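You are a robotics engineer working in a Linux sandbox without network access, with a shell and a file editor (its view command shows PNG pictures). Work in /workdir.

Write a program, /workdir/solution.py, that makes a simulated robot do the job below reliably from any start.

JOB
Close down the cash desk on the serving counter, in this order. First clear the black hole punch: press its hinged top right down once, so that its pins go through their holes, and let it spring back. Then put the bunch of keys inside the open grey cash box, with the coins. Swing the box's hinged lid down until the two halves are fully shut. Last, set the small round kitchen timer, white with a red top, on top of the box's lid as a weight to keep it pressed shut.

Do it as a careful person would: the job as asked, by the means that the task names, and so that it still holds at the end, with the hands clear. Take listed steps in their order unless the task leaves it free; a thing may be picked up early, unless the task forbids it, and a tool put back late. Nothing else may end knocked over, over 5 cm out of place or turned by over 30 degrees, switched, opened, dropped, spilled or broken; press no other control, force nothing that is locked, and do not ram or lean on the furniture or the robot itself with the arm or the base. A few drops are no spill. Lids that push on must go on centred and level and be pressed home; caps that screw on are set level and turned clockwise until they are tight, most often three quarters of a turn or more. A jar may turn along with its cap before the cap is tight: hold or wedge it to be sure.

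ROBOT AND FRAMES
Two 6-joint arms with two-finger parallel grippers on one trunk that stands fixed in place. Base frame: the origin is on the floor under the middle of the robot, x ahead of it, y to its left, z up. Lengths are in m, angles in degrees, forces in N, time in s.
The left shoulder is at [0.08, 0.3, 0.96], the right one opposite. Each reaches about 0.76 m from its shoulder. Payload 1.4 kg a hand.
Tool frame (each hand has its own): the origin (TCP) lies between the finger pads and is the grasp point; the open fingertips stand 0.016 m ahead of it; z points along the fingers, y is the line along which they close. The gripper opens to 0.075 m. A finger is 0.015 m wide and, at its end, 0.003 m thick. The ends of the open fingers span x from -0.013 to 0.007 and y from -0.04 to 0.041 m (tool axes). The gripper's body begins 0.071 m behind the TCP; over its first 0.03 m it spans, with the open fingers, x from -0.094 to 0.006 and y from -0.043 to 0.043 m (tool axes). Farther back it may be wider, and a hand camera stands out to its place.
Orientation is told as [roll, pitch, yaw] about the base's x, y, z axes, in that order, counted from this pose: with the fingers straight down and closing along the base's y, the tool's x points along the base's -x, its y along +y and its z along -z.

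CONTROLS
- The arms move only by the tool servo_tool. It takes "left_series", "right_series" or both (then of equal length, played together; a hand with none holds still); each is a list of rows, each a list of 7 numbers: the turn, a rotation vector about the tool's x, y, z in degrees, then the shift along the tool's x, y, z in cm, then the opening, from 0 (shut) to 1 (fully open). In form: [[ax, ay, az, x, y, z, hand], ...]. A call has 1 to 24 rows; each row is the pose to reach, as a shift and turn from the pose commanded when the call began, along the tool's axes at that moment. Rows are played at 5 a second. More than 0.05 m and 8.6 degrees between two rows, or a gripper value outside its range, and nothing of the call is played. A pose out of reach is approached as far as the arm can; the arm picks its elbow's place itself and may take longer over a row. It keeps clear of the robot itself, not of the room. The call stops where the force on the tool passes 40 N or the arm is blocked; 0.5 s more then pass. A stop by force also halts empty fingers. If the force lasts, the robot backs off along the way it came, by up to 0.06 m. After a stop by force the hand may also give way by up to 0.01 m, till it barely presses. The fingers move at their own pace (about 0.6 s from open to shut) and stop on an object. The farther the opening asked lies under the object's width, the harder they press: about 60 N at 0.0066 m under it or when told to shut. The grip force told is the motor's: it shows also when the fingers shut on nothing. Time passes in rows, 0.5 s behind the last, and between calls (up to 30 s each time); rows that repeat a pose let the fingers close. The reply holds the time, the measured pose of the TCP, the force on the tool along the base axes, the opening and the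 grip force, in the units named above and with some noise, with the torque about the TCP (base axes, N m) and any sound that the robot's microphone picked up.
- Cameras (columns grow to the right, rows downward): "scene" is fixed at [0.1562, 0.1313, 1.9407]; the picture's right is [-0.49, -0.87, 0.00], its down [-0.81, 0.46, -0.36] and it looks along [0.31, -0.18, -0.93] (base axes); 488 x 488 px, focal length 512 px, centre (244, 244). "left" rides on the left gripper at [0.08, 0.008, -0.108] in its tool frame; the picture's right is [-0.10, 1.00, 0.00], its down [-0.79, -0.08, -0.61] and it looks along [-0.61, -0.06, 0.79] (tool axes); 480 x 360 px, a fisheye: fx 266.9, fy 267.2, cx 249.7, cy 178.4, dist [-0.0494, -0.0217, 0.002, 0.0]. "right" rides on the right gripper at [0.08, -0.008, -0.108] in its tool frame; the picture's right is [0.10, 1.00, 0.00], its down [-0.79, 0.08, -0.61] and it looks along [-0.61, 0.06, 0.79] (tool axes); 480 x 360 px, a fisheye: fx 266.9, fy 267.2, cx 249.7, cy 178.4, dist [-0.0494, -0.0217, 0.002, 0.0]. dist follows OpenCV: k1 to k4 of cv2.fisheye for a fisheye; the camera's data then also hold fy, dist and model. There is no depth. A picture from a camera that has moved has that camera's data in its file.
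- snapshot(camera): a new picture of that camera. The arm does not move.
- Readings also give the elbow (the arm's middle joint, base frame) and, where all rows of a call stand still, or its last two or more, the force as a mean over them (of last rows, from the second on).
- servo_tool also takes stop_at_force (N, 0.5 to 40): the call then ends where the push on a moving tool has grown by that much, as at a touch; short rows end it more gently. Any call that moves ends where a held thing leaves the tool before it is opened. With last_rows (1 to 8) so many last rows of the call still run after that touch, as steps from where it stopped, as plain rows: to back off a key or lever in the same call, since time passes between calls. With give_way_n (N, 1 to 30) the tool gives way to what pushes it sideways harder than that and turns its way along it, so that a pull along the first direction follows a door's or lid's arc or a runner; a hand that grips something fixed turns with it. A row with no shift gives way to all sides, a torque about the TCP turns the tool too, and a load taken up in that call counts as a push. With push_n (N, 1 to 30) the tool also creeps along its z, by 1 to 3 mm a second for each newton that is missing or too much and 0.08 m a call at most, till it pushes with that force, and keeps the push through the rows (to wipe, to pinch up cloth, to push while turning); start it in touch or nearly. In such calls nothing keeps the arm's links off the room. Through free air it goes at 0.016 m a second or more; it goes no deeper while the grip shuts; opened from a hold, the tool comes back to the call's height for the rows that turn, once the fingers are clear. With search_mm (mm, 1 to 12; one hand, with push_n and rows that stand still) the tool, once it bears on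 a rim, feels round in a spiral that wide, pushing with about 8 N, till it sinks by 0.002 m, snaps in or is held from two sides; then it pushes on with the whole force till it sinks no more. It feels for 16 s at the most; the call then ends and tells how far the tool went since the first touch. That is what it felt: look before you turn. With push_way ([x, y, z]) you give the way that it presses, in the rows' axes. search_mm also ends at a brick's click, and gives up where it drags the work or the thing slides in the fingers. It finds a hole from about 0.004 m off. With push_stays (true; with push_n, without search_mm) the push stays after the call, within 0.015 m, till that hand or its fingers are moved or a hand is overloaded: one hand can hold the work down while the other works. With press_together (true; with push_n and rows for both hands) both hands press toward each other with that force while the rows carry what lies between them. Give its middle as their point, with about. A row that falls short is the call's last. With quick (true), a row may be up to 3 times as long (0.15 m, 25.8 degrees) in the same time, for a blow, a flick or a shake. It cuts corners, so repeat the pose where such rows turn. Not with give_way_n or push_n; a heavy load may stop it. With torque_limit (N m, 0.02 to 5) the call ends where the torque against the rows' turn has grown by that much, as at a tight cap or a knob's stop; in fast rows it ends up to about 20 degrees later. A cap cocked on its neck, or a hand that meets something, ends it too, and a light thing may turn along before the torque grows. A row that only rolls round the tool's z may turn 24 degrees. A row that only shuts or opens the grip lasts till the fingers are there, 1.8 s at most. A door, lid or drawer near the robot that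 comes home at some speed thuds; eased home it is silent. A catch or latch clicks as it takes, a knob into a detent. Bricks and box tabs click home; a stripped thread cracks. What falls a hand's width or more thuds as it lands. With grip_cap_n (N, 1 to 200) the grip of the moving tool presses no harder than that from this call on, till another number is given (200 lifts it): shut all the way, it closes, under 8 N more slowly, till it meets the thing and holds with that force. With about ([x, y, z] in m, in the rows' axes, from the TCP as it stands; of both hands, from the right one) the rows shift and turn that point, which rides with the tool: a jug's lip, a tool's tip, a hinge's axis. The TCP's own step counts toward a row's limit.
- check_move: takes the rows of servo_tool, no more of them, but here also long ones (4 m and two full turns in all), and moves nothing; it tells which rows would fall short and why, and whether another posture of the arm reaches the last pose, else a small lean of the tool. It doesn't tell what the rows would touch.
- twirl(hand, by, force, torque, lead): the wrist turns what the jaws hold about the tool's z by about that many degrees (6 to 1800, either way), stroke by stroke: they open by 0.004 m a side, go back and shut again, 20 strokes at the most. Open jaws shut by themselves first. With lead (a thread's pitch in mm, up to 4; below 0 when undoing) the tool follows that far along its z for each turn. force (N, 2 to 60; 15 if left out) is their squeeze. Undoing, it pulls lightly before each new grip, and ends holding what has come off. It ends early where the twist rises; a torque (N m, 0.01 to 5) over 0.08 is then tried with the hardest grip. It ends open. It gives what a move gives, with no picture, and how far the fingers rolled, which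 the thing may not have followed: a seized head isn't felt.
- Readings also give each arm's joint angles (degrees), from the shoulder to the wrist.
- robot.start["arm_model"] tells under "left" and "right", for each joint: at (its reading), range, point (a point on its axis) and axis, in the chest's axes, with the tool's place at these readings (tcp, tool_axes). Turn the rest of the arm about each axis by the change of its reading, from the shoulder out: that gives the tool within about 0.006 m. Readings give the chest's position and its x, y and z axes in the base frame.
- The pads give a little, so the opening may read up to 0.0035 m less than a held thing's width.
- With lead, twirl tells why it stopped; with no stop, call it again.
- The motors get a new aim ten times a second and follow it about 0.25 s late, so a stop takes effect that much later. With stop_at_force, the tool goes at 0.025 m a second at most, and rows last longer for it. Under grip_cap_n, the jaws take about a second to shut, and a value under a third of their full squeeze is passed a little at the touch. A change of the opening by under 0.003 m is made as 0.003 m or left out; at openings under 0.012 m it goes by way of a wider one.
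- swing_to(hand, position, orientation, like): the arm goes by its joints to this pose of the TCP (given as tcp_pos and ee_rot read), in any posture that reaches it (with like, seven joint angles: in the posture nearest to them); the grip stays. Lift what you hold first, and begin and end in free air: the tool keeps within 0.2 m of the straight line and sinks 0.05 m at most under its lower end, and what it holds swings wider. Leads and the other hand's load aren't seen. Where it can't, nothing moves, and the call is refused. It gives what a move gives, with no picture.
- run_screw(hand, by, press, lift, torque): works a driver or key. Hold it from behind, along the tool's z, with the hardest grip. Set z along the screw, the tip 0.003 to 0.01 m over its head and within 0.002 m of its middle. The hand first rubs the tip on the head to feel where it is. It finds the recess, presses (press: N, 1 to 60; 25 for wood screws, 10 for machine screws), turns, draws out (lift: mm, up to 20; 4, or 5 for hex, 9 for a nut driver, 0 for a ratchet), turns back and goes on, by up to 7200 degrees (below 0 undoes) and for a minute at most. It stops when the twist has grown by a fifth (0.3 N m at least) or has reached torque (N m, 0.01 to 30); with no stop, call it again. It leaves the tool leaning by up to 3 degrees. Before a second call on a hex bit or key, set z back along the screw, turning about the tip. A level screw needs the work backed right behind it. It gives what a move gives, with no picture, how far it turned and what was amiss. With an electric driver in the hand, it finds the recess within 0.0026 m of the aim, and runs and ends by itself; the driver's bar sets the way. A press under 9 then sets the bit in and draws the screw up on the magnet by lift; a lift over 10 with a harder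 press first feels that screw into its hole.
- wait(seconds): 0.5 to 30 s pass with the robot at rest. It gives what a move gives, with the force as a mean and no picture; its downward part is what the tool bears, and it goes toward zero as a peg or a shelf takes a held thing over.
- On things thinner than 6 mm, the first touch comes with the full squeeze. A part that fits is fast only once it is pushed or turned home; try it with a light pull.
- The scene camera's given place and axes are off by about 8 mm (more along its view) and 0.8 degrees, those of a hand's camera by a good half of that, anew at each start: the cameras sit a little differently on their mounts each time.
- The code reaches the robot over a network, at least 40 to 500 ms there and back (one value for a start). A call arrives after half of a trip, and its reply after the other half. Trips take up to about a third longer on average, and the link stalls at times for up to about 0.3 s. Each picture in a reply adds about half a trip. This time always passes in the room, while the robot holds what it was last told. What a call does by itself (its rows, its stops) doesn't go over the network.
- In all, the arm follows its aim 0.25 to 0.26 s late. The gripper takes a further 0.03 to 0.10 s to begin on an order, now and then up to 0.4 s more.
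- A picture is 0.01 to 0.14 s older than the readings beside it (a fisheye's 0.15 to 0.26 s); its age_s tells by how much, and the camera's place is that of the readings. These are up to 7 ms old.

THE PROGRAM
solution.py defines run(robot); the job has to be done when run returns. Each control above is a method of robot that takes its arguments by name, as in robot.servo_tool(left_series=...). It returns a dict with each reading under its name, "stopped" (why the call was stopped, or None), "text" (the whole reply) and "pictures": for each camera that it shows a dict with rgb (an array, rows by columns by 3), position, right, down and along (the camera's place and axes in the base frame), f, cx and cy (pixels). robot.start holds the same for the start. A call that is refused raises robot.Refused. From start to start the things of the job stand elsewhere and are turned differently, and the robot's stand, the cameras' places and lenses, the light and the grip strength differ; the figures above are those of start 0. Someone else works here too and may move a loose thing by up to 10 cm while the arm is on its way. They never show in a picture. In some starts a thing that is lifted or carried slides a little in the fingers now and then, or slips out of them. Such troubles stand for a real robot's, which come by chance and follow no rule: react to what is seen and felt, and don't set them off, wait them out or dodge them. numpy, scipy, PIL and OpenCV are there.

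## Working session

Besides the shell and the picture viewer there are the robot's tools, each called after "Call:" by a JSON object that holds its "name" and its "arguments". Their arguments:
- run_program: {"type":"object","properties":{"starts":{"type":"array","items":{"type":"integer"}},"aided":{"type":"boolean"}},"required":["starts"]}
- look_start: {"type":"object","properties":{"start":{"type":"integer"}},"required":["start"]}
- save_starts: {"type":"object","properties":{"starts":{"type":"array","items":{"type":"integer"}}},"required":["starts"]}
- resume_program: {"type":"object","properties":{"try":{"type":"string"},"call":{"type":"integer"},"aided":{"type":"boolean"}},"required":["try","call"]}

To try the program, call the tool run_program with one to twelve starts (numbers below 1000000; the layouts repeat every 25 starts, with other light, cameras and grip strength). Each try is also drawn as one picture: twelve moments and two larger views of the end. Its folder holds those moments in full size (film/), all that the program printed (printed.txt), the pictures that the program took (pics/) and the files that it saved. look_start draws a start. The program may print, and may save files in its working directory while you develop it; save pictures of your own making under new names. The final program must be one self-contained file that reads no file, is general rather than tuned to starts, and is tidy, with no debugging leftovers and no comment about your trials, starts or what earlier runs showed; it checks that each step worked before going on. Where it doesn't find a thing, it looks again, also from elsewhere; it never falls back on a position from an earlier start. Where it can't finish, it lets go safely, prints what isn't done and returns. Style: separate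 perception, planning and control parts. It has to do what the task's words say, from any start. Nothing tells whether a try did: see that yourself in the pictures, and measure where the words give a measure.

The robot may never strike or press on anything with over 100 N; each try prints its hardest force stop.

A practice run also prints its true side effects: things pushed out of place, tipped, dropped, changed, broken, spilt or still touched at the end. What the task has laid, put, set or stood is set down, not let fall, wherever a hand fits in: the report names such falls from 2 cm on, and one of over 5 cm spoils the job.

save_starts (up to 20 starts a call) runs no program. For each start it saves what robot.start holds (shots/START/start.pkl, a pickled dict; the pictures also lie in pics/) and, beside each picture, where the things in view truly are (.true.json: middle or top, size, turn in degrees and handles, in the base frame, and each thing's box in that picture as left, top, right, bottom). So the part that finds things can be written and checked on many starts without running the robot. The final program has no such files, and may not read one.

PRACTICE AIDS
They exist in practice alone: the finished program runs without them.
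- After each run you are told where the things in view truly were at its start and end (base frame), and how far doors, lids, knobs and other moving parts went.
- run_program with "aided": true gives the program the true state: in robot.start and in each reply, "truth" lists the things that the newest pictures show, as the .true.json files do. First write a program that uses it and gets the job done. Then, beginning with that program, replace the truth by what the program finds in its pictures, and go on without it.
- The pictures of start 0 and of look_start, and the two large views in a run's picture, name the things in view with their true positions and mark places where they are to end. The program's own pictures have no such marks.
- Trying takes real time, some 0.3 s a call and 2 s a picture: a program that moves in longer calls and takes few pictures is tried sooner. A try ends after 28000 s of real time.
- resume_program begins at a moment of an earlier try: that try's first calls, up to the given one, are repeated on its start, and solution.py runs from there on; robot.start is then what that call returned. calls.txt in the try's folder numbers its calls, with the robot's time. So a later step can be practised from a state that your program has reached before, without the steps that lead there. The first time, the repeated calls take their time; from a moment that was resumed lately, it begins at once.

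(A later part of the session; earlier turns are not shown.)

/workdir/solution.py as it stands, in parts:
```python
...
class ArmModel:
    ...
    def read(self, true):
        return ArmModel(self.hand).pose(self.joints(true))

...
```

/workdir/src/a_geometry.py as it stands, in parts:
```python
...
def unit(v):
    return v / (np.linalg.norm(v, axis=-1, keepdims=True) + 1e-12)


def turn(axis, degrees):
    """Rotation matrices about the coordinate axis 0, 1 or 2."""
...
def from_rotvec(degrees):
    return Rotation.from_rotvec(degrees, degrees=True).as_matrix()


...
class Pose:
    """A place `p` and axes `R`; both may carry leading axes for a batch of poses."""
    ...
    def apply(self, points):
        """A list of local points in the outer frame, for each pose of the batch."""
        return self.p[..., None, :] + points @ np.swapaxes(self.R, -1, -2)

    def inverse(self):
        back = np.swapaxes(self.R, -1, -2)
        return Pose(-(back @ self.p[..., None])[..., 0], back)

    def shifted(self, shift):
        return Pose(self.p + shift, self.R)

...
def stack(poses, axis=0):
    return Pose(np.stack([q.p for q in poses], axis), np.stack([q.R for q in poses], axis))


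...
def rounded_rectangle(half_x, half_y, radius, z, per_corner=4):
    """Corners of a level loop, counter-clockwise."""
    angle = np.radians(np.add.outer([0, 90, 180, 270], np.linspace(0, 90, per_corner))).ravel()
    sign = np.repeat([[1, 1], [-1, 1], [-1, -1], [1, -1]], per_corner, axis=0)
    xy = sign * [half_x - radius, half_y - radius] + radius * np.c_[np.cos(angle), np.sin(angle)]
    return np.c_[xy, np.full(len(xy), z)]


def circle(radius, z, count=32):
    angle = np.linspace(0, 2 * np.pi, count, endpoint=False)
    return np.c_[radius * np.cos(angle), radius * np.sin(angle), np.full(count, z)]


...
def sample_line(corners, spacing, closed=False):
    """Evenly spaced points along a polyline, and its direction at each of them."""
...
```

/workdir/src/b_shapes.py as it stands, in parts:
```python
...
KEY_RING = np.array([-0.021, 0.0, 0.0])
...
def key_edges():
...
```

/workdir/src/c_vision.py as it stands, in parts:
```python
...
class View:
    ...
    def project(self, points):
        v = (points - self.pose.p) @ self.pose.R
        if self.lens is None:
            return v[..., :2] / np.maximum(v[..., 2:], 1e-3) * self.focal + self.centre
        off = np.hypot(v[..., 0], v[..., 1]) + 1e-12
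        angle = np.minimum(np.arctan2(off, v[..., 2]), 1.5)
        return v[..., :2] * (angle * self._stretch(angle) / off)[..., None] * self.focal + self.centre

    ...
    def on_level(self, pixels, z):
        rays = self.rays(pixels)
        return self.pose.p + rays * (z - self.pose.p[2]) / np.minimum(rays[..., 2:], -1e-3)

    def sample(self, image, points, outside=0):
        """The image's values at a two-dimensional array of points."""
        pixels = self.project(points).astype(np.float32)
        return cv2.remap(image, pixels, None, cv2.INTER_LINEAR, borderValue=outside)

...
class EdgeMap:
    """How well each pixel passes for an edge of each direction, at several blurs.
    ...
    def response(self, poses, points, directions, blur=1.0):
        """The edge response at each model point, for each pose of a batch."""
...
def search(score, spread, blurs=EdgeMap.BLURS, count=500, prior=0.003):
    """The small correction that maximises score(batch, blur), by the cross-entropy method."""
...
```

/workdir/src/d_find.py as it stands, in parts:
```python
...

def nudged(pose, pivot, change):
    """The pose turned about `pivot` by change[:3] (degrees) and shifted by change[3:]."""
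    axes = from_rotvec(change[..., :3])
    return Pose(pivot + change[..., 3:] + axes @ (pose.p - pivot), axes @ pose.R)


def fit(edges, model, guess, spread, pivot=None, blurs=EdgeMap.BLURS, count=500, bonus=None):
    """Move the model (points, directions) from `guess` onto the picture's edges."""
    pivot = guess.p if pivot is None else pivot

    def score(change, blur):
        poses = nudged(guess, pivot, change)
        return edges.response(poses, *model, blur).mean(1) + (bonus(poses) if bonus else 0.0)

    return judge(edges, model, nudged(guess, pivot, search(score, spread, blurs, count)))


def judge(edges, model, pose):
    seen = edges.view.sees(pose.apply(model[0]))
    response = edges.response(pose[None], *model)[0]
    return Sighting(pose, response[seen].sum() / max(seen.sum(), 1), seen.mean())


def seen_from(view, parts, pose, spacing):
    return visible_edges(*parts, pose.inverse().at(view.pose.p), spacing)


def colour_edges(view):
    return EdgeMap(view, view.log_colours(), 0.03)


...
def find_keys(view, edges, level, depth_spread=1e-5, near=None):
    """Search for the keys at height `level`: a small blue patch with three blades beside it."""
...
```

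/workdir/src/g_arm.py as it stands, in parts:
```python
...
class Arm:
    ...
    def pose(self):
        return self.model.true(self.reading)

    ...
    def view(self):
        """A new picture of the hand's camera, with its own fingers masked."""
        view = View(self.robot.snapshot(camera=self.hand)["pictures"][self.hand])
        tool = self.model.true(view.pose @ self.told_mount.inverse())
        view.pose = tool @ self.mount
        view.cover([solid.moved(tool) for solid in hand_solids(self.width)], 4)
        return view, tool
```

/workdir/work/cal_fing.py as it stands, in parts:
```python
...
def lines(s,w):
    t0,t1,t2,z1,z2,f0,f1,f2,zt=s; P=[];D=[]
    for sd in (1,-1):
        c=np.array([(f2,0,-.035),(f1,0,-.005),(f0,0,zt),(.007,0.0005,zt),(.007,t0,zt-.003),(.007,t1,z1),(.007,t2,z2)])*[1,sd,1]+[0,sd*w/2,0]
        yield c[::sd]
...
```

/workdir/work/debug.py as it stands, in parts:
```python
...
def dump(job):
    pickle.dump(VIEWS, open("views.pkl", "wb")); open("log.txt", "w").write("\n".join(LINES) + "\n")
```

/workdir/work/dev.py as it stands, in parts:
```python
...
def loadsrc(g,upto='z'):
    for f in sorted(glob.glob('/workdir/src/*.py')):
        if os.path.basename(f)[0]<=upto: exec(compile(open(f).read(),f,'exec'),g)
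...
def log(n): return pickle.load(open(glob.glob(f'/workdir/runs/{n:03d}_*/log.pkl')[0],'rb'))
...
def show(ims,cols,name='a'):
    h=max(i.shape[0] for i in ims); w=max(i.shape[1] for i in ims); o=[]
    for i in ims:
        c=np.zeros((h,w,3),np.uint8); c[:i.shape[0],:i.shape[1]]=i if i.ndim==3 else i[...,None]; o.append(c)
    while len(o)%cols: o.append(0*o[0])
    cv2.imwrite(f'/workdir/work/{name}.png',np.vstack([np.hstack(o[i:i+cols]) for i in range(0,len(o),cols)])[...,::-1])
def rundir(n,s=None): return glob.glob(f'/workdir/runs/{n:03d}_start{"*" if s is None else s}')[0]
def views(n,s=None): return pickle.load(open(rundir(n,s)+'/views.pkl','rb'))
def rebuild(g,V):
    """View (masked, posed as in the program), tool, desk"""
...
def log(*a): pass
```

Call:
{"name": "run_program", "arguments": {"starts": [5,0,3,14], "aided": true}}

```text
start 5: the program ran to its end; ended at 218 s after 132 calls; force stops 0; side effects: none; picture: runs/010_start5/film.png
truly, at the start (base frame, m): hole punch lever middle [0.51, 0.21, 0.938], turned to -0.0 degrees (shut 0.0, open 16.0); bunch of keys middle [0.468, -0.442, 0.883], turned -13.0 degrees; cash box top [0.509, -0.09, 0.884], turned 7.0 degrees; cash box lid middle [0.493, 0.039, 1.014], turned to 105.0 degrees (shut 0.0, open 105.0); kitchen timer middle [0.491, 0.08, 0.897], turned 83.0 degrees; coin middle [0.44, -0.129, 0.885], turned 111.0 degrees; hole punch middle [0.52, 0.21, 0.899], turned -90.0 degrees; coin middle [0.431, -0.08, 0.885], turned -49.0 degrees; coin middle [0.489, -0.119, 0.885], turned 71.0 degrees; coin middle [0.48, -0.07, 0.885], turned -89.0 degrees; cash box middle [0.509, -0.09, 0.906], turned 7.0 degrees; dial middle [0.491, 0.08, 0.928], turned to 0.0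 degrees (shut 0.0, open 355.0); coin middle [0.538, -0.11, 0.885], turned 31.0 degrees; coin middle [0.529, -0.061, 0.885], turned -129.0 degrees; coin middle [0.587, -0.1, 0.885], turned -9.0 degrees; guest pager middle [0.67, 0.3, 0.89], turned -90.0 degrees
truly, at the end (base frame, m): hole punch lever middle [0.51, 0.21, 0.938], turned to -0.0 degrees (shut 0.0, open 16.0); bunch of keys middle [0.473, -0.581, 0.883], turned -25.0 degrees; cash box top [0.509, -0.09, 0.884], turned 7.0 degrees; cash box lid middle [0.493, 0.039, 1.014], turned to 105.0 degrees (shut 0.0, open 105.0); kitchen timer middle [0.491, 0.08, 0.897], turned 83.0 degrees; card reader enter key middle [0.635, -0.493, 0.905], slid to -0.0 (shut 0.0, open 0.002); card reader cancel key middle [0.64, -0.461, 0.905], slid to -0.0 (shut 0.0, open 0.002); card reader five key middle [0.669, -0.483, 0.911], slid to -0.0 (shut 0.0, open 0.002); card reader middle [0.71, -0.49, 0.906], turned -100.0 degrees; spoons drawer middle [0.592, -0.655, 0.697], slid to 0.0 (shut 0.0, open 0.416); till cash drawer middle [0.755, -0.76, 0.916], slid to 0.0 (shut 0.0, open 0.3); hole punch middle [0.52, 0.21, 0.899], turned -90.0 degrees; receipt printer feed button middle [0.849, -0.445, 1.011], slid to -0.0 (shut 0.0, open 0.002); desk bell middle [0.57, 0.57, 0.911], turned 90.0 degrees; coin middle [0.44, -0.129, 0.885], turned 111.0 degrees; coffee machine switch middle [0.725, -0.208, 0.898], turned to -7.0 degrees (shut -7.0, open 7.0)
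truly, parts that move: hole punch lever turns from 0 (shut) to 16 (open) degrees: -0 at the start, -0 to -0 on the way, -0 at the end; cash box lid turns from 0 (shut) to 105 (open) degrees: 105 at the start, 105 to 105 on the way, 105 at the end; dial turns from 0 (shut) to 355 (open) degrees: 0 at the start, 0 to 0 on the way, 0 at the end; card reader cancel key slides from 0 (shut) to 2 (open) mm: -0 at the start, -0 to -0 on the way, -0 at the end; card reader enter key slides from 0 (shut) to 2 (open) mm: -0 at the start, -0 to -0 on the way, -0 at the end; coffee machine switch turns from -7 (shut) to 7 (open) degrees: -7 at the start, -7 to -7 on the way, -7 at the end; card reader five key slides from 0 (shut) to 2 (open) mm: -0 at the start, -0 to -0 on the way, -0 at the end; spoons drawer slides from 0 (shut) to 416 (open) mm: 0 at the start, 0 to 0 on the way, 0 at the end
[0] mount 0.5258
[0] mount 0.5347
[34] lean 4 cap 7 press 0.006 tilt 16 w [50.3 49.6 49.6] F [ 2.8 -1.3  5. ] [ 1.6 -1.8  3.2] moved [-0.3 -1.2  0.8] z 1.763
[49] STOPPED stopped in row 1 (right hand): the held thing left the tool; the commanded pose is now the measured one
[53] lean 4 cap 25 press 0.006 tilt 16 w [35.7 35.7 35.7] F [ 6.2 -4.1  7.5] [ 3.3 -1.   0.7] moved [-3.2 -1.8 -1.1] z 2.09
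[71] lean 7 cap 7 press 0.006 tilt 17 w [0. 0. 0.] F [ 6.4 -4.2  6. ] [ 1.7 -2.1  3.7] moved [-3.8  0.8 -0.3] z 2.408
[90] lean 1 cap 7 press 0.006 tilt 15 w [50.  49.6 49.6] F [ 6.3 -3.   7.2] [ 2.  -1.2  3.3] moved [-0.4 -2.6  0.7] z 1.712
[110] lean 4 cap 7 press 0.014 tilt 16 w [50.3 49.6 49.6] F [ 8.2 -5.5  7.9] [-5.6  2.7  3.2] moved [-2.2 -3.1  1.5] z 2.292
[125] STOPPED stopped in row 2 (right hand): the held thing left the tool; the commanded pose is now the measured one
[129] lean 1 cap 25 press 0.02 tilt 15 w [0. 0. 0.] F [ 4.  -1.4  9.6] [-0.4  0.6  0.2] moved [-11.2  -1.6  -2.4] z 0.9199

start 0: the program ran to its end; ended at 203 s after 124 calls; force stops 0; side effects: none; picture: runs/010_start0/film.png
truly, at the start (base frame, m): hole punch lever middle [0.51, 0.26, 0.938], turned to -0.0 degrees (shut 0.0, open 16.0); bunch of keys middle [0.481, -0.286, 0.883], turned 82.0 degrees; cash box top [0.507, -0.05, 0.884], turned -93.0 degrees; cash box lid middle [0.637, -0.056, 1.014], turned to 105.0 degrees (shut 0.0, open 105.0); kitchen timer middle [0.489, 0.132, 0.897], turned -92.0 degrees; hole punch middle [0.52, 0.26, 0.899], turned -90.0 degrees; coin middle [0.484, -0.126, 0.885], turned -109.0 degrees; dial middle [0.489, 0.132, 0.928], turned to 0.0 degrees (shut 0.0, open 355.0); coin middle [0.483, -0.076, 0.885], turned -69.0 degrees; coin middle [0.534, -0.124, 0.885], turned 91.0 degrees; coin middle [0.533, -0.074, 0.885], turned 131.0 degrees; cash box middle [0.507, -0.05, 0.906], turned -93.0 degrees; coin middle [0.481, -0.026, 0.885], turned -29.0 degrees; coin middle [0.48, 0.024, 0.885], turned 11.0 degrees; card reader cancel key middle [0.64, -0.411, 0.905], slid to -0.0 (shut 0.0, open 0.002); coin middle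 [0.53, 0.026, 0.885], turned -149.0 degrees
truly, at the end (base frame, m): hole punch lever middle [0.51, 0.26, 0.938], turned to -0.0 degrees (shut 0.0, open 16.0); bunch of keys middle [0.507, -0.296, 0.883], turned 46.0 degrees; cash box top [0.507, -0.05, 0.884], turned -93.0 degrees; cash box lid middle [0.637, -0.056, 1.014], turned to 105.0 degrees (shut 0.0, open 105.0); kitchen timer middle [0.489, 0.132, 0.897], turned -92.0 degrees; card reader cancel key middle [0.64, -0.411, 0.905], slid to -0.0 (shut 0.0, open 0.002); coin middle [0.484, -0.126, 0.885], turned -109.0 degrees; coin middle [0.534, -0.124, 0.885], turned 91.0 degrees; card reader enter key middle [0.635, -0.443, 0.905], slid to -0.0 (shut 0.0, open 0.002); card reader five key middle [0.669, -0.433, 0.911], slid to -0.0 (shut 0.0, open 0.002); coin middle [0.483, -0.076, 0.885], turned -69.0 degrees; coin middle [0.533, -0.074, 0.885], turned 131.0 degrees; cash box middle [0.507, -0.05, 0.906], turned -93.0 degrees; card reader middle [0.71, -0.44, 0.906], turned -100.0 degrees; coffee machine switch middle [0.725, -0.158, 0.898], turned to -7.0 degrees (shut -7.0, open 7.0); coin middle [0.481, -0.026, 0.885], turned -29.0 degrees
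truly, parts that move: hole punch lever turns from 0 (shut) to 16 (open) degrees: -0 at the start, -0 to -0 on the way, -0 at the end; cash box lid turns from 0 (shut) to 105 (open) degrees: 105 at the start, 105 to 105 on the way, 105 at the end; dial turns from 0 (shut) to 355 (open) degrees: 0 at the start, 0 to 0 on the way, 0 at the end; card reader cancel key slides from 0 (shut) to 2 (open) mm: -0 at the start, -0 to -0 on the way, -0 at the end; card reader enter key slides from 0 (shut) to 2 (open) mm: -0 at the start, -0 to -0 on the way, -0 at the end; coffee machine switch turns from -7 (shut) to 7 (open) degrees: -7 at the start, -7 to -7 on the way, -7 at the end; card reader five key slides from 0 (shut) to 2 (open) mm: -0 at the start, -0 to -0 on the way, -0 at the end
[0] mount 0.4097
[0] mount 0.5484
[28] lean 4 cap 7 press 0.006 tilt 16 w [50.1 49.6 49.6] F [ 6.6 -0.3  2.3] [-0.2  0.4 -0.7] moved [ 0.1 -0.8  0.9] z 2.163
[43] lean 4 cap 25 press 0.006 tilt 16 w [21.8 21.8 21.8] F [ 4.3 -0.3  5.3] [-3.5  0.   1.8] moved [-1.1 -0.1 -2.3] z 0.925
[61] lean 7 cap 7 press 0.006 tilt 12 w [50.1 49.6 49.6] F [ 6.4 -0.7  7.8] [4.2 0.5 4.6] moved [-0.7 -2.4  0.9] z 1.357
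[80] lean 1 cap 7 press 0.006 tilt 15 w [50.1 49.6 49.6] F [3.8 0.3 6.1] [-2.9 -1.5  2.4] moved [-0.3 -1.   0.8] z 1.581
[100] lean 4 cap 7 press 0.014 tilt 16 w [50.1 49.6 49.6] F [ 0.1 -0.8 10. ] [ 0.4 -0.2  7.2] moved [-1.9 -5.3  1. ] z -1.306
[121] lean 1 cap 25 press 0.02 tilt 15 w [49.8 49.6 49.6] F [ 2.6 -0.5 12.5] [-4.4  0.2  8.6] moved [0.5 2.5 0.1] z -0.9364

start 3: the program ran to its end; ended at 228 s after 133 calls; force stops 0; side effects: none; picture: runs/010_start3/film.png
truly, at the start (base frame, m): hole punch lever middle [0.51, 0.16, 0.938], turned to -0.0 degrees (shut 0.0, open 16.0); bunch of keys middle [0.532, -0.506, 0.883], turned -152.0 degrees; cash box top [0.522, -0.209, 0.884], turned -176.0 degrees; cash box lid middle [0.532, -0.339, 1.014], turned to 105.0 degrees (shut 0.0, open 105.0); kitchen timer middle [0.559, 0.036, 0.897], turned 26.0 degrees; coin middle [0.444, -0.195, 0.885], turned 168.0 degrees; coin middle [0.501, -0.237, 0.885], turned 48.0 degrees; coin middle [0.494, -0.188, 0.885], turned -152.0 degrees; cash box middle [0.522, -0.209, 0.906], turned -176.0 degrees; coin middle [0.55, -0.23, 0.885], turned 88.0 degrees; coin middle [0.543, -0.181, 0.885], turned -112.0 degrees; hole punch middle [0.52, 0.16, 0.899], turned -90.0 degrees; coin middle [0.6, -0.223, 0.885], turned 128.0 degrees; coin middle [0.593, -0.174, 0.885], turned -72.0 degrees; desk bell middle [0.57, 0.52, 0.911], turned 90.0 degrees; guest pager middle [0.67, 0.25, 0.89], turned -90.0 degrees
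truly, at the end (base frame, m): hole punch lever middle [0.51, 0.16, 0.938], turned to -0.0 degrees (shut 0.0, open 16.0); bunch of keys middle [0.421, -0.49, 0.883], turned 167.0 degrees; cash box top [0.522, -0.209, 0.884], turned -176.0 degrees; cash box lid middle [0.532, -0.339, 1.014], turned to 105.0 degrees (shut 0.0, open 105.0); kitchen timer middle [0.559, 0.036, 0.897], turned 26.0 degrees; card reader cancel key middle [0.64, -0.511, 0.905], slid to -0.0 (shut 0.0, open 0.002); card reader enter key middle [0.635, -0.543, 0.905], slid to -0.0 (shut 0.0, open 0.002); card reader five key middle [0.669, -0.533, 0.911], slid to -0.0 (shut 0.0, open 0.002); coin middle [0.451, -0.244, 0.885], turned 8.0 degrees; coin middle [0.501, -0.237, 0.885], turned 48.0 degrees; coin middle [0.55, -0.23, 0.885], turned 88.0 degrees; card reader middle [0.71, -0.54, 0.906], turned -100.0 degrees; cash box middle [0.522, -0.209, 0.906], turned -176.0 degrees; coin middle [0.444, -0.195, 0.885], turned 168.0 degrees; coin middle [0.494, -0.188, 0.885], turned -152.0 degrees; coin middle [0.6, -0.223, 0.885], turned 128.0 degrees
truly, parts that move: hole punch lever turns from 0 (shut) to 16 (open) degrees: -0 at the start, -0 to -0 on the way, -0 at the end; cash box lid turns from 0 (shut) to 105 (open) degrees: 105 at the start, 105 to 105 on the way, 105 at the end; dial turns from 0 (shut) to 355 (open) degrees: 0 at the start, 0 to 0 on the way, 0 at the end; card reader cancel key slides from 0 (shut) to 2 (open) mm: -0 at the start, -0 to -0 on the way, -0 at the end; card reader enter key slides from 0 (shut) to 2 (open) mm: -0 at the start, -0 to -0 on the way, -0 at the end; card reader five key slides from 0 (shut) to 2 (open) mm: -0 at the start, -0 to -0 on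 the way, -0 at the end; spoons drawer slides from 0 (shut) to 416 (open) mm: 0 at the start, 0 to 0 on the way, 0 at the end; coffee machine switch turns from -7 (shut) to 7 (open) degrees: -7 at the start, -7 to -7 on the way, -7 at the end
[0] mount 0.5478
[0] mount 0.5153
[29] lean 4 cap 7 press 0.006 tilt 20 w [50.1 49.6 49.6] F [ 1.4 -0.3  6.3] [ 0.3 -0.4  4.8] moved [0.4 3.6 0.5] z -2.168
[48] lean 4 cap 25 press 0.006 tilt 20 w [24.9 24.6 24.6] F [ 4.2 -2.5  7. ] [-1.   0.   3.9] moved [-2.1  0.9  1.9] z -1.682
[69] lean 7 cap 7 press 0.006 tilt 12 w [0. 0. 0.] F [ 5.  -1.9  3.1] [ 2.5 -1.5  1.1] moved [-1.1 -0.6  1.9] z -0.4607
[88] lean 1 cap 7 press 0.006 tilt 10 w [25.1 24.5 24.5] F [ 5.6 -3.3  6.6] [-3.3  2.2  2.7] moved [-0.7  2.8  0.6] z -2.391
[104] STOPPED stopped in row 3 (right hand): the held thing left the tool; the commanded pose is now the measured one
[108] lean 4 cap 7 press 0.014 tilt 11 w [0. 0. 0.] F [ 2.  -0.6  6.6] [ 2.9 -1.5  1.9] moved [-1.2 14.7  0.2] z -3.104
[130] lean 1 cap 25 press 0.02 tilt 10 w [24.4 24.2 24.1] F [ 5.  -2.6 11.9] [ 0.9  0.1 10.7] moved [-1.1  3.7  0.5] z -3.842

start 14: the program ran to its end; ended at 114 s after 44 calls; force stops 0; side effects: bunch of keys was let fall 3 cm into its place; picture: runs/010_start14/film.png
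truly, at the start (base frame, m): hole punch lever middle [0.51, 0.21, 0.938], turned to -0.0 degrees (shut 0.0, open 16.0); bunch of keys middle [0.599, -0.328, 0.883], turned 54.0 degrees; cash box top [0.528, -0.107, 0.884], turned 96.0 degrees; cash box lid middle [0.399, -0.121, 1.014], turned to 105.0 degrees (shut 0.0, open 105.0); kitchen timer middle [0.453, 0.093, 0.897], turned -64.0 degrees; hole punch middle [0.52, 0.21, 0.899], turned -90.0 degrees; coin middle [0.517, -0.185, 0.885], turned 40.0 degrees; dial middle [0.453, 0.093, 0.928], turned to 0.0 degrees (shut 0.0, open 355.0); coin middle [0.508, -0.136, 0.885], turned 0.0 degrees; coin middle [0.566, -0.176, 0.885], turned -160.0 degrees; coin middle [0.499, -0.087, 0.885], turned -40.0 degrees; cash box middle [0.528, -0.107, 0.906], turned 96.0 degrees; coin middle [0.557, -0.127, 0.885], turned 160.0 degrees; coin middle [0.49, -0.038, 0.885], turned -80.0 degrees; coin middle [0.548, -0.078, 0.885], turned 120.0 degrees; coin middle [0.539, -0.029, 0.885], turned 80.0 degrees
truly, at the end (base frame, m): hole punch lever middle [0.51, 0.21, 0.938], turned to -0.0 degrees (shut 0.0, open 16.0); bunch of keys middle [0.586, -0.371, 0.883], turned 84.0 degrees; cash box top [0.528, -0.107, 0.884], turned 96.0 degrees; cash box lid middle [0.399, -0.121, 1.014], turned to 105.0 degrees (shut 0.0, open 105.0); kitchen timer middle [0.453, 0.093, 0.897], turned -64.0 degrees; card reader cancel key middle [0.64, -0.461, 0.905], slid to -0.0 (shut 0.0, open 0.002); card reader enter key middle [0.635, -0.493, 0.905], slid to -0.0 (shut 0.0, open 0.002); card reader five key middle [0.669, -0.483, 0.911], slid to -0.0 (shut 0.0, open 0.002); coin middle [0.566, -0.176, 0.885], turned -160.0 degrees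; coin middle [0.517, -0.185, 0.885], turned 40.0 degrees; card reader middle [0.71, -0.49, 0.906], turned -100.0 degrees; coffee machine switch middle [0.725, -0.208, 0.898], turned to -7.0 degrees (shut -7.0, open 7.0); coin middle [0.557, -0.127, 0.885], turned 160.0 degrees; coin middle [0.508, -0.136, 0.885], turned 0.0 degrees; cash box middle [0.528, -0.107, 0.906], turned 96.0 degrees; coin middle [0.548, -0.078, 0.885], turned 120.0 degrees
truly, parts that move: hole punch lever turns from 0 (shut) to 16 (open) degrees: -0 at the start, -0 to -0 on the way, -0 at the end; cash box lid turns from 0 (shut) to 105 (open) degrees: 105 at the start, 105 to 105 on the way, 105 at the end; dial turns from 0 (shut) to 355 (open) degrees: 0 at the start, 0 to 0 on the way, 0 at the end; card reader cancel key slides from 0 (shut) to 2 (open) mm: -0 at the start, -0 to -0 on the way, -0 at the end; card reader enter key slides from 0 (shut) to 2 (open) mm: -0 at the start, -0 to -0 on the way, -0 at the end; coffee machine switch turns from -7 (shut) to 7 (open) degrees: -7 at the start, -7 to -7 on the way, -7 at the end; card reader five key slides from 0 (shut) to 2 (open) mm: -0 at the start, -0 to -0 on the way, -0 at the end; receipt printer feed button slides from 0 (shut) to 2 (open) mm: -0 at the start, -0 to -0 on the way, -0 at the end
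[0] mount 0.5429
[0] mount 0.5209
[31] lean 4 cap 7 press 0.006 tilt 40 w [0. 0. 0.] F [ 8.9 -3.   7.3] [ 3.4 -1.8  2.6] moved [-4.2 -4.3  2.6] z 8.812
[44] trouble the keys is not where it was
```

```bash
cd /workdir/work; cd ../runs; for d in 010*; do echo $d $(tail -1 $d/calls.txt) $(ls $d/pics | grep -c png) $(stat -c %y $d/solution.py | cut -c12-19) $(stat -c %y $d/printed.txt | cut -c12-19) $(stat -c %y $d/film | cut -c12-19); done; grep -h -E "see keys|lean" 010_start5/log.txt | cut -c1-70; cat 010_start14/log.txt | tail -22; cd ../work; cat > t_k.py <<'E'
from dev import *; loadsrc(globals(),'f')
import re
ims=[]
for s in (5,0,3,14):
    L=open(rundir(10,s)+'/log.txt').read(); ns=[int(x) for x in re.findall(r'\[(\d+)\] lean',L)]
    for V in views(10,s):
        if V['n'] in ns:
            im=cv2.resize(V['pic']['rgb'][::-1,::-1][130:270,160:300],None,fx=2,fy=2,interpolation=cv2.INTER_CUBIC)
            cv2.putText(im,f"{s} {1000*V['arms']['right']['width']:.0f}",(3,16),0,.55,(0,255,0)); ims.append(im)
show(ims,6)
E
python3 t_k.py
```

```text
010_start0 124 202.6 s servo_tool 24 01:04:51 01:14:15 01:14:46
010_start14 44 113.6 s snapshot 14 01:04:50 01:10:27 01:10:45
010_start3 133 227.7 s servo_tool 25 01:04:51 01:15:55 01:16:28
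010_start5 132 218.0 s servo_tool 25 01:04:51 01:15:58 01:16:35
[3]   see keys [ 451.2 -449.9  880. ] -9.3 match 0.41 share 1.00
[16]   see keys [ 458.8 -440.2  880.3] -10.7 match 0.40 share 1.00
[18]   see keys [ 485.7 -488.6  880. ] -15.8 match 0.39 share 0.70
[21]   see keys [ 496.1 -509.5  879.8] -15.5 match 0.40 share 0.94
[23]   see keys [ 496.3 -508.9  880.4] -15.2 match 0.38 share 1.00
[34] lean 4 cap 7 press 0.006 tilt 16 w [50.3 49.6 49.6] F [ 2.8 -1.3 
[39]   see keys [ 493.4 -511.8  880.7] -15.8 match 0.39 share 1.00
[41]   see keys [ 493.6 -511.4  879.8] -16.3 match 0.39 share 1.00
[53] lean 4 cap 25 press 0.006 tilt 16 w [35.7 35.7 35.7] F [ 6.2 -4.1
[58]   see keys [ 488.3 -526.8  879.7] -15.7 match 0.36 share 1.00
[60]   see keys [ 488.8 -526.7  880.7] -15.9 match 0.38 share 1.00
[71] lean 7 cap 7 press 0.006 tilt 17 w [0. 0. 0.] F [ 6.4 -4.2  6. ] 
[76]   see keys [ 486.7 -537.8  880.8] -13.6 match 0.38 share 1.00
[78]   see keys [ 486.7 -540.4  880.2] -13.8 match 0.38 share 1.00
[90] lean 1 cap 7 press 0.006 tilt 15 w [50.  49.6 49.6] F [ 6.3 -3.  
[95]   see keys [ 483.7 -542.5  879.5] -15.3 match 0.39 share 1.00
[110] lean 4 cap 7 press 0.014 tilt 16 w [50.3 49.6 49.6] F [ 8.2 -5.5
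[115]   see keys [ 483.5 -545.   880.2] -18.3 match 0.40 share 1.00
[129] lean 1 cap 25 press 0.02 tilt 15 w [0. 0. 0.] F [ 4.  -1.4  9.6]
[3]   see timer [450.6  72.1 880. ] -0.0 match 0.58 share 1.00
[3]   see keys [ 598.4 -356.8  880. ] 53.5 match 0.46 share 1.00
[7]   cal right match 0.53 share 0.88 misfit 0.2 [ 529.2 -117.3] [-0.4 -1.3 -0.6  0.1  0.1 -1.7]
[9]   cal right match 0.48 share 0.85 misfit 0.8 [ 533.1 -112.6] [-0.3 -0.4 -0.6 -0.7 -0.  -2. ]
[11]   cal right match 0.51 share 0.88 misfit 0.9 [ 532.9 -112.6] [-0.3 -0.3 -0.7 -0.6  0.  -2. ]
[13]   plan keys right cost 4.3 [-11.5  49.9  58.1  50.7  33.9  48.5]
[16]   see keys [ 616.7 -315.6  879.8] 53.8 match 0.28 share 1.00
[16]   plan keys right cost 4.4 [-8.6 52.6 53.3 51.3 32.9 45.9]
[19]   see keys [ 614.  -320.5  880.2] 57.8 match 0.31 share 1.00
[24]     sink below -11.5 lag 0.0 [-13.6   2.5  -1.8] [-0.9 -0.7]
[25]     sink below -9.3 lag 3.8 [ 6.2 -1.9  4.7] [-1.2 -0.3]
[26]     sink below -8.8 lag 9.3 [ 8.9 -3.   7.3] [-1.3 -0.2]
[31] lean 4 cap 7 press 0.006 tilt 40 w [0. 0. 0.] F [ 8.9 -3.   7.3] [ 3.4 -1.8  2.6] moved [-4.2 -4.3  2.6] z 8.812
[34]   plan keys right cost 4.3 [-9.5 55.2 48.  57.  34.8 51.3]
[36]   see keys [ 601.6 -367.7  881.4] 92.8 match 0.33 share 1.00
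[36]   plan keys right cost 9.9 [-16.5  57.2  45.5  62.3  42.5  63.7]
[39]   see keys [ 606.6 -365.1  879.8] 132.1 match 0.27 share 1.00
[39]   plan keys right cost 4.8 [ -3.   52.6  51.1  51.6 -15.3 -18. ]
[42]   see keys [ 600.7 -383.1  880.3] 90.7 match 0.33 share 1.00
[42]   plan keys right cost 9.1 [ -4.   57.5  41.3  62.5 -22.7 -38.1]
[44]   see keys [  0.   0. 880.] 0.0 match 0.00 share 0.00
[44] trouble the keys is not where it was
```

View /workdir/work/a.png

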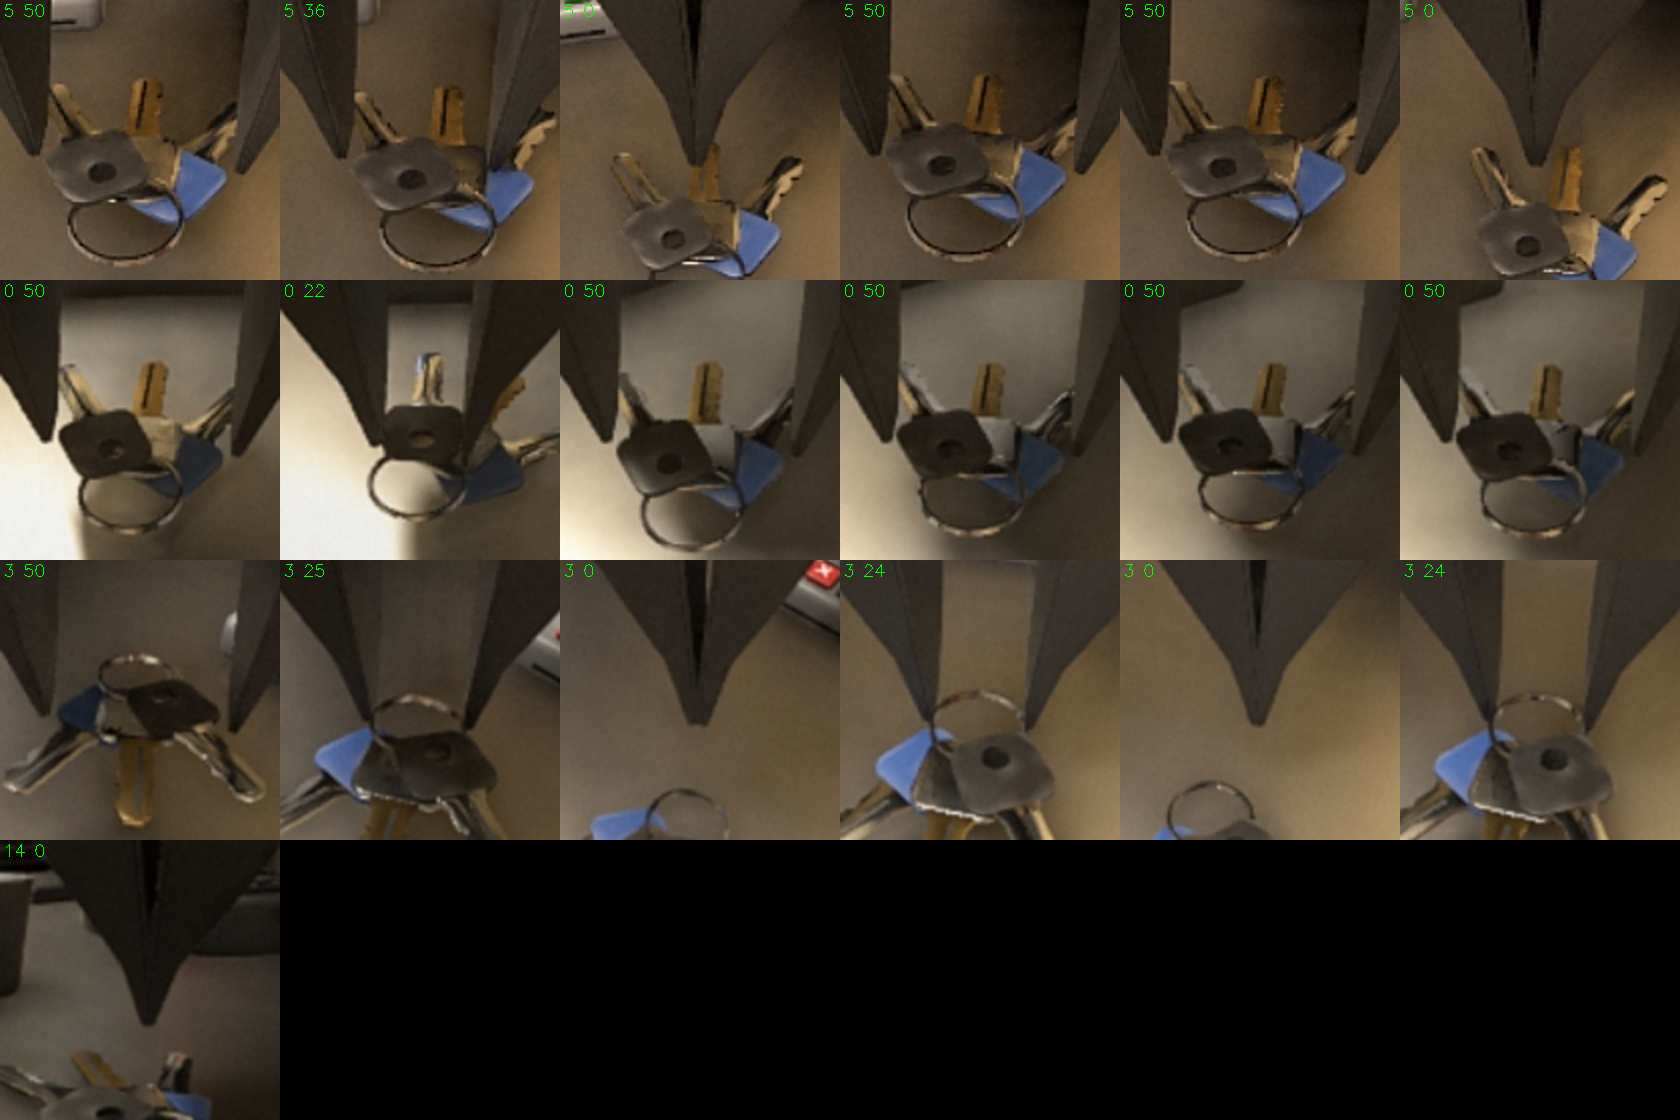

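```bash
cd /workdir/work; export OMP_NUM_THREADS=1; cat > cal_keys.py <<'E'
from dev import *; loadsrc(globals(),'f')
import re
np.set_printoptions(precision=1,suppress=True,linewidth=200)
data=[]
for s,dz in ((5,.0025),(0,.002),(3,-.0015),(14,.010)):
    L=open(rundir(10,s)+'/log.txt').read(); ns=[int(x) for x in re.findall(r'\[(\d+)\]   see keys',L)][1:]
    ns=ns[:2] if s==14 else ns[2::3]
    for V in views(10,s):
        if V['n'] in ns:
            v,t,d=rebuild(globals(),V); E=colour_edges(v); k=find_keys(v,E,.88+dz); data.append((v,E,k.pose)); print(s,V['n'],1000*k.pose.p,round(k.pose.yaw),round(k.match,2))
ims=[]
for v,E,p in data:
    g=np.stack(np.meshgrid(np.arange(-.042,.042,.0002),np.arange(.042,-.042,-.0002)),-1); g=np.dstack([g,np.full(g.shape[:2],.004)])
    im=v.sample(v.rgb,p.apply(g.reshape(-1,3)).reshape(g.shape)); im=(255*(im/255.)**.7).astype(np.uint8)
    for q in key_edges()[0]: cv2.circle(im,(int((q[0]+.042)/.0002),int((.042-q[1])/.0002)),1,(0,255,0))
    ims.append(im)
show(ims[:12],4)
pickle.dump([(v.rgb,) for v,_,_ in data],open('/dev/null','wb'))
E
python3 cal_keys.py
```

```text
5 21 [ 494.5 -509.   882.5] -15 0.41
5 41 [ 493.  -513.3  882.5] -18 0.39
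5 76 [ 485.5 -537.5  882.5] -14 0.38
5 115 [ 482.1 -544.8  882.5] -18 0.41
0 33 [ 465.7 -292.4  882. ] 83 0.44
0 66 [ 483.1 -293.4  882. ] 51 0.38
0 87 [ 484.9 -297.3  882. ] 50 0.37
3 34 [ 524.  -513.9  878.5] -147 0.36
3 55 [ 506.2 -521.1  878.5] -157 0.38
3 93 [ 459.5 -518.2  878.5] 165 0.37
3 116 [ 431.5 -503.2  878.5] 175 0.38
14 16 [ 604.  -329.3  890. ] 55 0.32
14 19 [ 603.9 -331.1  890. ] 59 0.36
```

View /workdir/work/a.png

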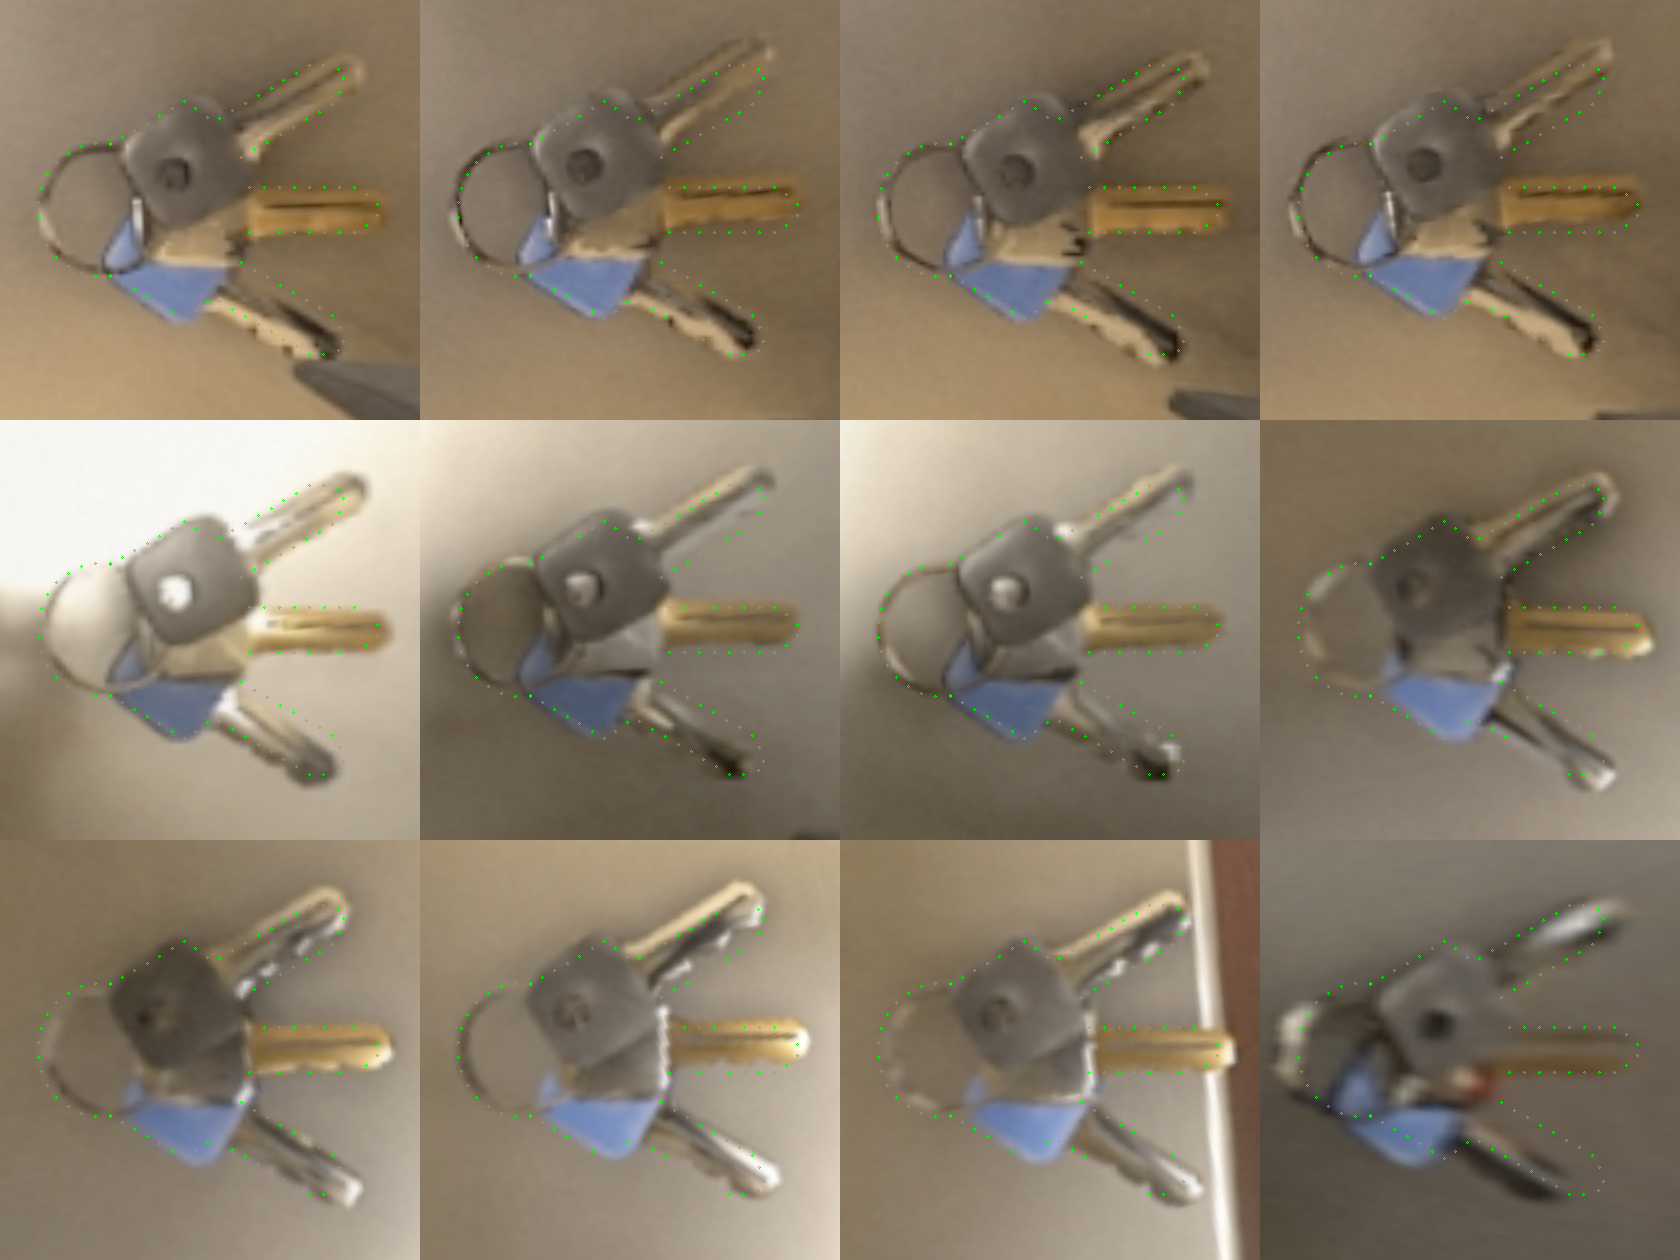

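```bash
cd /workdir/work; export OMP_NUM_THREADS=1; python3 - <<'E'
p='/workdir/src/d_find.py'; s=open(p).read()
a=s.index('def nudged'); b=s.index('def judge')
s=s[:a]+'''def fit(edges, model, guess, spread, pivot=None, blurs=EdgeMap.BLURS, count=500, bonus=None):
    """Move the model (points, directions) from `guess` onto the picture's edges.

    `spread` tells how far: turns about `pivot` (degrees), shifts along x and y, and along the line of sight.
    """
    pivot = guess.p if pivot is None else pivot
    ways = np.array([[1, 0, 0], [0, 1, 0], unit(edges.view.pose.p - guess.p)])

    def nudged(change):
        axes = from_rotvec(change[..., :3])
        return Pose(pivot + change[..., 3:] @ ways + axes @ (guess.p - pivot), axes @ guess.R)

    def score(change, blur):
        poses = nudged(change)
        return edges.response(poses, *model, blur).mean(1) + (bonus(poses) if bonus else 0.0)

    return judge(edges, model, nudged(search(score, spread, blurs, count)))


'''+s[b:]
open(p,'w').write(s)
E
cat > cal_keys2.py <<'E'
exec(open('cal_keys.py').read().split('ims=[]')[0].replace("; print(s,V['n'],1000*k.pose.p,round(k.pose.yaw),round(k.match,2))",""))
from scipy.optimize import minimize
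def line(c,n):
    c=np.array(c); L=np.linalg.norm(np.diff(c,axis=0),axis=1).sum(); return sample_line(c,L/n)
def model(q):
    R,zr,a0,a1,a2,z0,z1,z2,u0,u1,u2,w,b,wb,ub,px,zb=q/1000
    o=np.array([-.021+px,0,0]); lines=[line(circle(R,zr)[8:26]+KEY_RING,15)]
    def put(a,z,flat,n): flat=np.array(flat); lines.append(line(Pose(o,turn(2,1000*a)).apply(np.c_[flat,np.full(len(flat),z)]),n))
    for a,z in ((a0,z0),(a1,z1),(a2,z2)): put(a,z-zb,[(u1+.001,b),(u2-.004,b),(u2,0),(u2-.004,-b),(u1+.001,-b)],18)
    put(a0,z0,rounded_rectangle((u1-u0)/2,w,.003,0)[list(range(16))+[0],:2]+[(u0+u1)/2,0],26)
    put(a1,z1,[(u0+.003,-wb),(ub-.002,-wb),(ub,-wb+.002),(ub,-b)],8)
    put(a2,z2,[(u0+.002,-w),(u1-.002,-w),(u1,-w+.002),(u1,0)],10)
    return [np.vstack(p) for p in zip(*lines)]
q=np.array([13,4,33,0,-32,7,4.5,2.5,8,28.5,56.5,10.8,4.3,10,28,0,1.]); P=[p for _,_,p in data]
for it in range(4):
    M=model(q); S=[fit(E,M,p,[.01,.01,3,.002,.002,1e-5],blurs=(2.,1.),count=200) for (v,E,_),p in zip(data,P)]; P=[s.pose for s in S]
    print(q,np.round([100*s.match for s in S]))
    q0=q.copy(); sp=np.array([.4,1,1,1,1,.7,.7,.7,.7,.7,.7,.4,.3,.4,.7,1,.5])
    def sc(B,blur): return np.array([np.mean([E.response(p[None],*m,1.0).mean() for (v,E,_),p in zip(data,P)]) for m in (model(q0+b) for b in B)])
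    q=q0+search(sc,sp,(1,1,1),120,.0005)
M=model(q); print(q)
for (v,E,_),p in zip(data,P):
    s=fit(E,M,p.shifted(unit(v.pose.p-p.p)*.008),[.01,.01,3,.002,.002,.008],blurs=(2.,1.,1.),count=400); print(1000*(s.pose.p-p.p),round(s.match,2),end='; ')
ims=[]
for (v,E,_),p in zip(data,P):
    g=np.stack(np.meshgrid(np.arange(-.042,.042,.0002),np.arange(.042,-.042,-.0002)),-1); g=np.dstack([g,np.full(g.shape[:2],.004)])
    im=v.sample(v.rgb,p.apply(g.reshape(-1,3)).reshape(g.shape)); im=(255*(im/255.)**.7).astype(np.uint8)
    for u in p.inverse().apply(v.on_level(v.project(p.apply(M[0])),p.p[2]+.004)): cv2.circle(im,(int((u[0]+.042)/.0002),int((.042-u[1])/.0002)),1,(0,255,0))
    ims.append(im)
show([ims[i] for i in (0,1,4,5,7,8,11,12)],4)
E
python3 cal_keys2.py
```

```text
[ 13.    4.   33.    0.  -32.    7.    4.5   2.5   8.   28.5  56.5  10.8   4.3  10.   28.    0.    1. ] [32. 29. 32. 31. 37. 29. 33. 31. 33. 37. 31. 29. 32.]
[ 12.9   4.   32.5   0.4 -31.8   6.9   4.7   2.5   7.5  28.3  56.5  10.8   4.2  10.3  27.9  -0.3   0.6] [34. 31. 34. 32. 41. 29. 35. 33. 35. 40. 33. 31. 33.]
[ 13.    3.7  32.4   0.4 -31.7   6.7   4.4   2.3   7.2  28.4  56.7  10.8   4.1  10.4  27.5  -0.2   0.1] [36. 32. 35. 33. 42. 30. 34. 33. 35. 41. 33. 32. 35.]
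[ 13.    3.8  32.3   0.4 -31.7   6.6   4.4   2.4   7.   28.2  56.8  10.9   4.1  10.5  27.4  -0.1   0. ] [36. 32. 35. 34. 43. 30. 34. 33. 35. 41. 34. 32. 35.]
[ 12.9   3.7  32.3   0.4 -31.6   6.6   4.4   2.4   7.   28.2  56.9  10.9   4.   10.5  27.3  -0.1   0.1]
[-0.8  0.2  1.3] 0.36; [-0.7  0.2  1.1] 0.32; [-1.3  0.4  1.7] 0.35; [-1.5  0.4  2.3] 0.34; [-0.   1.  -1.4] 0.43; [ 0.4  0.5 -0.9] 0.3; [-0.  -0.1  0. ] 0.34; [-1.1 -0.6  1.6] 0.34; [ 0.3  0.1 -0.2] 0.36; [-0.6 -0.   1. ] 0.41; [-2.2 -0.2  3. ] 0.34; [-0.7 -0.8  0.5] 0.32; [ 0.3  0.4 -0.4] 0.35; 
```

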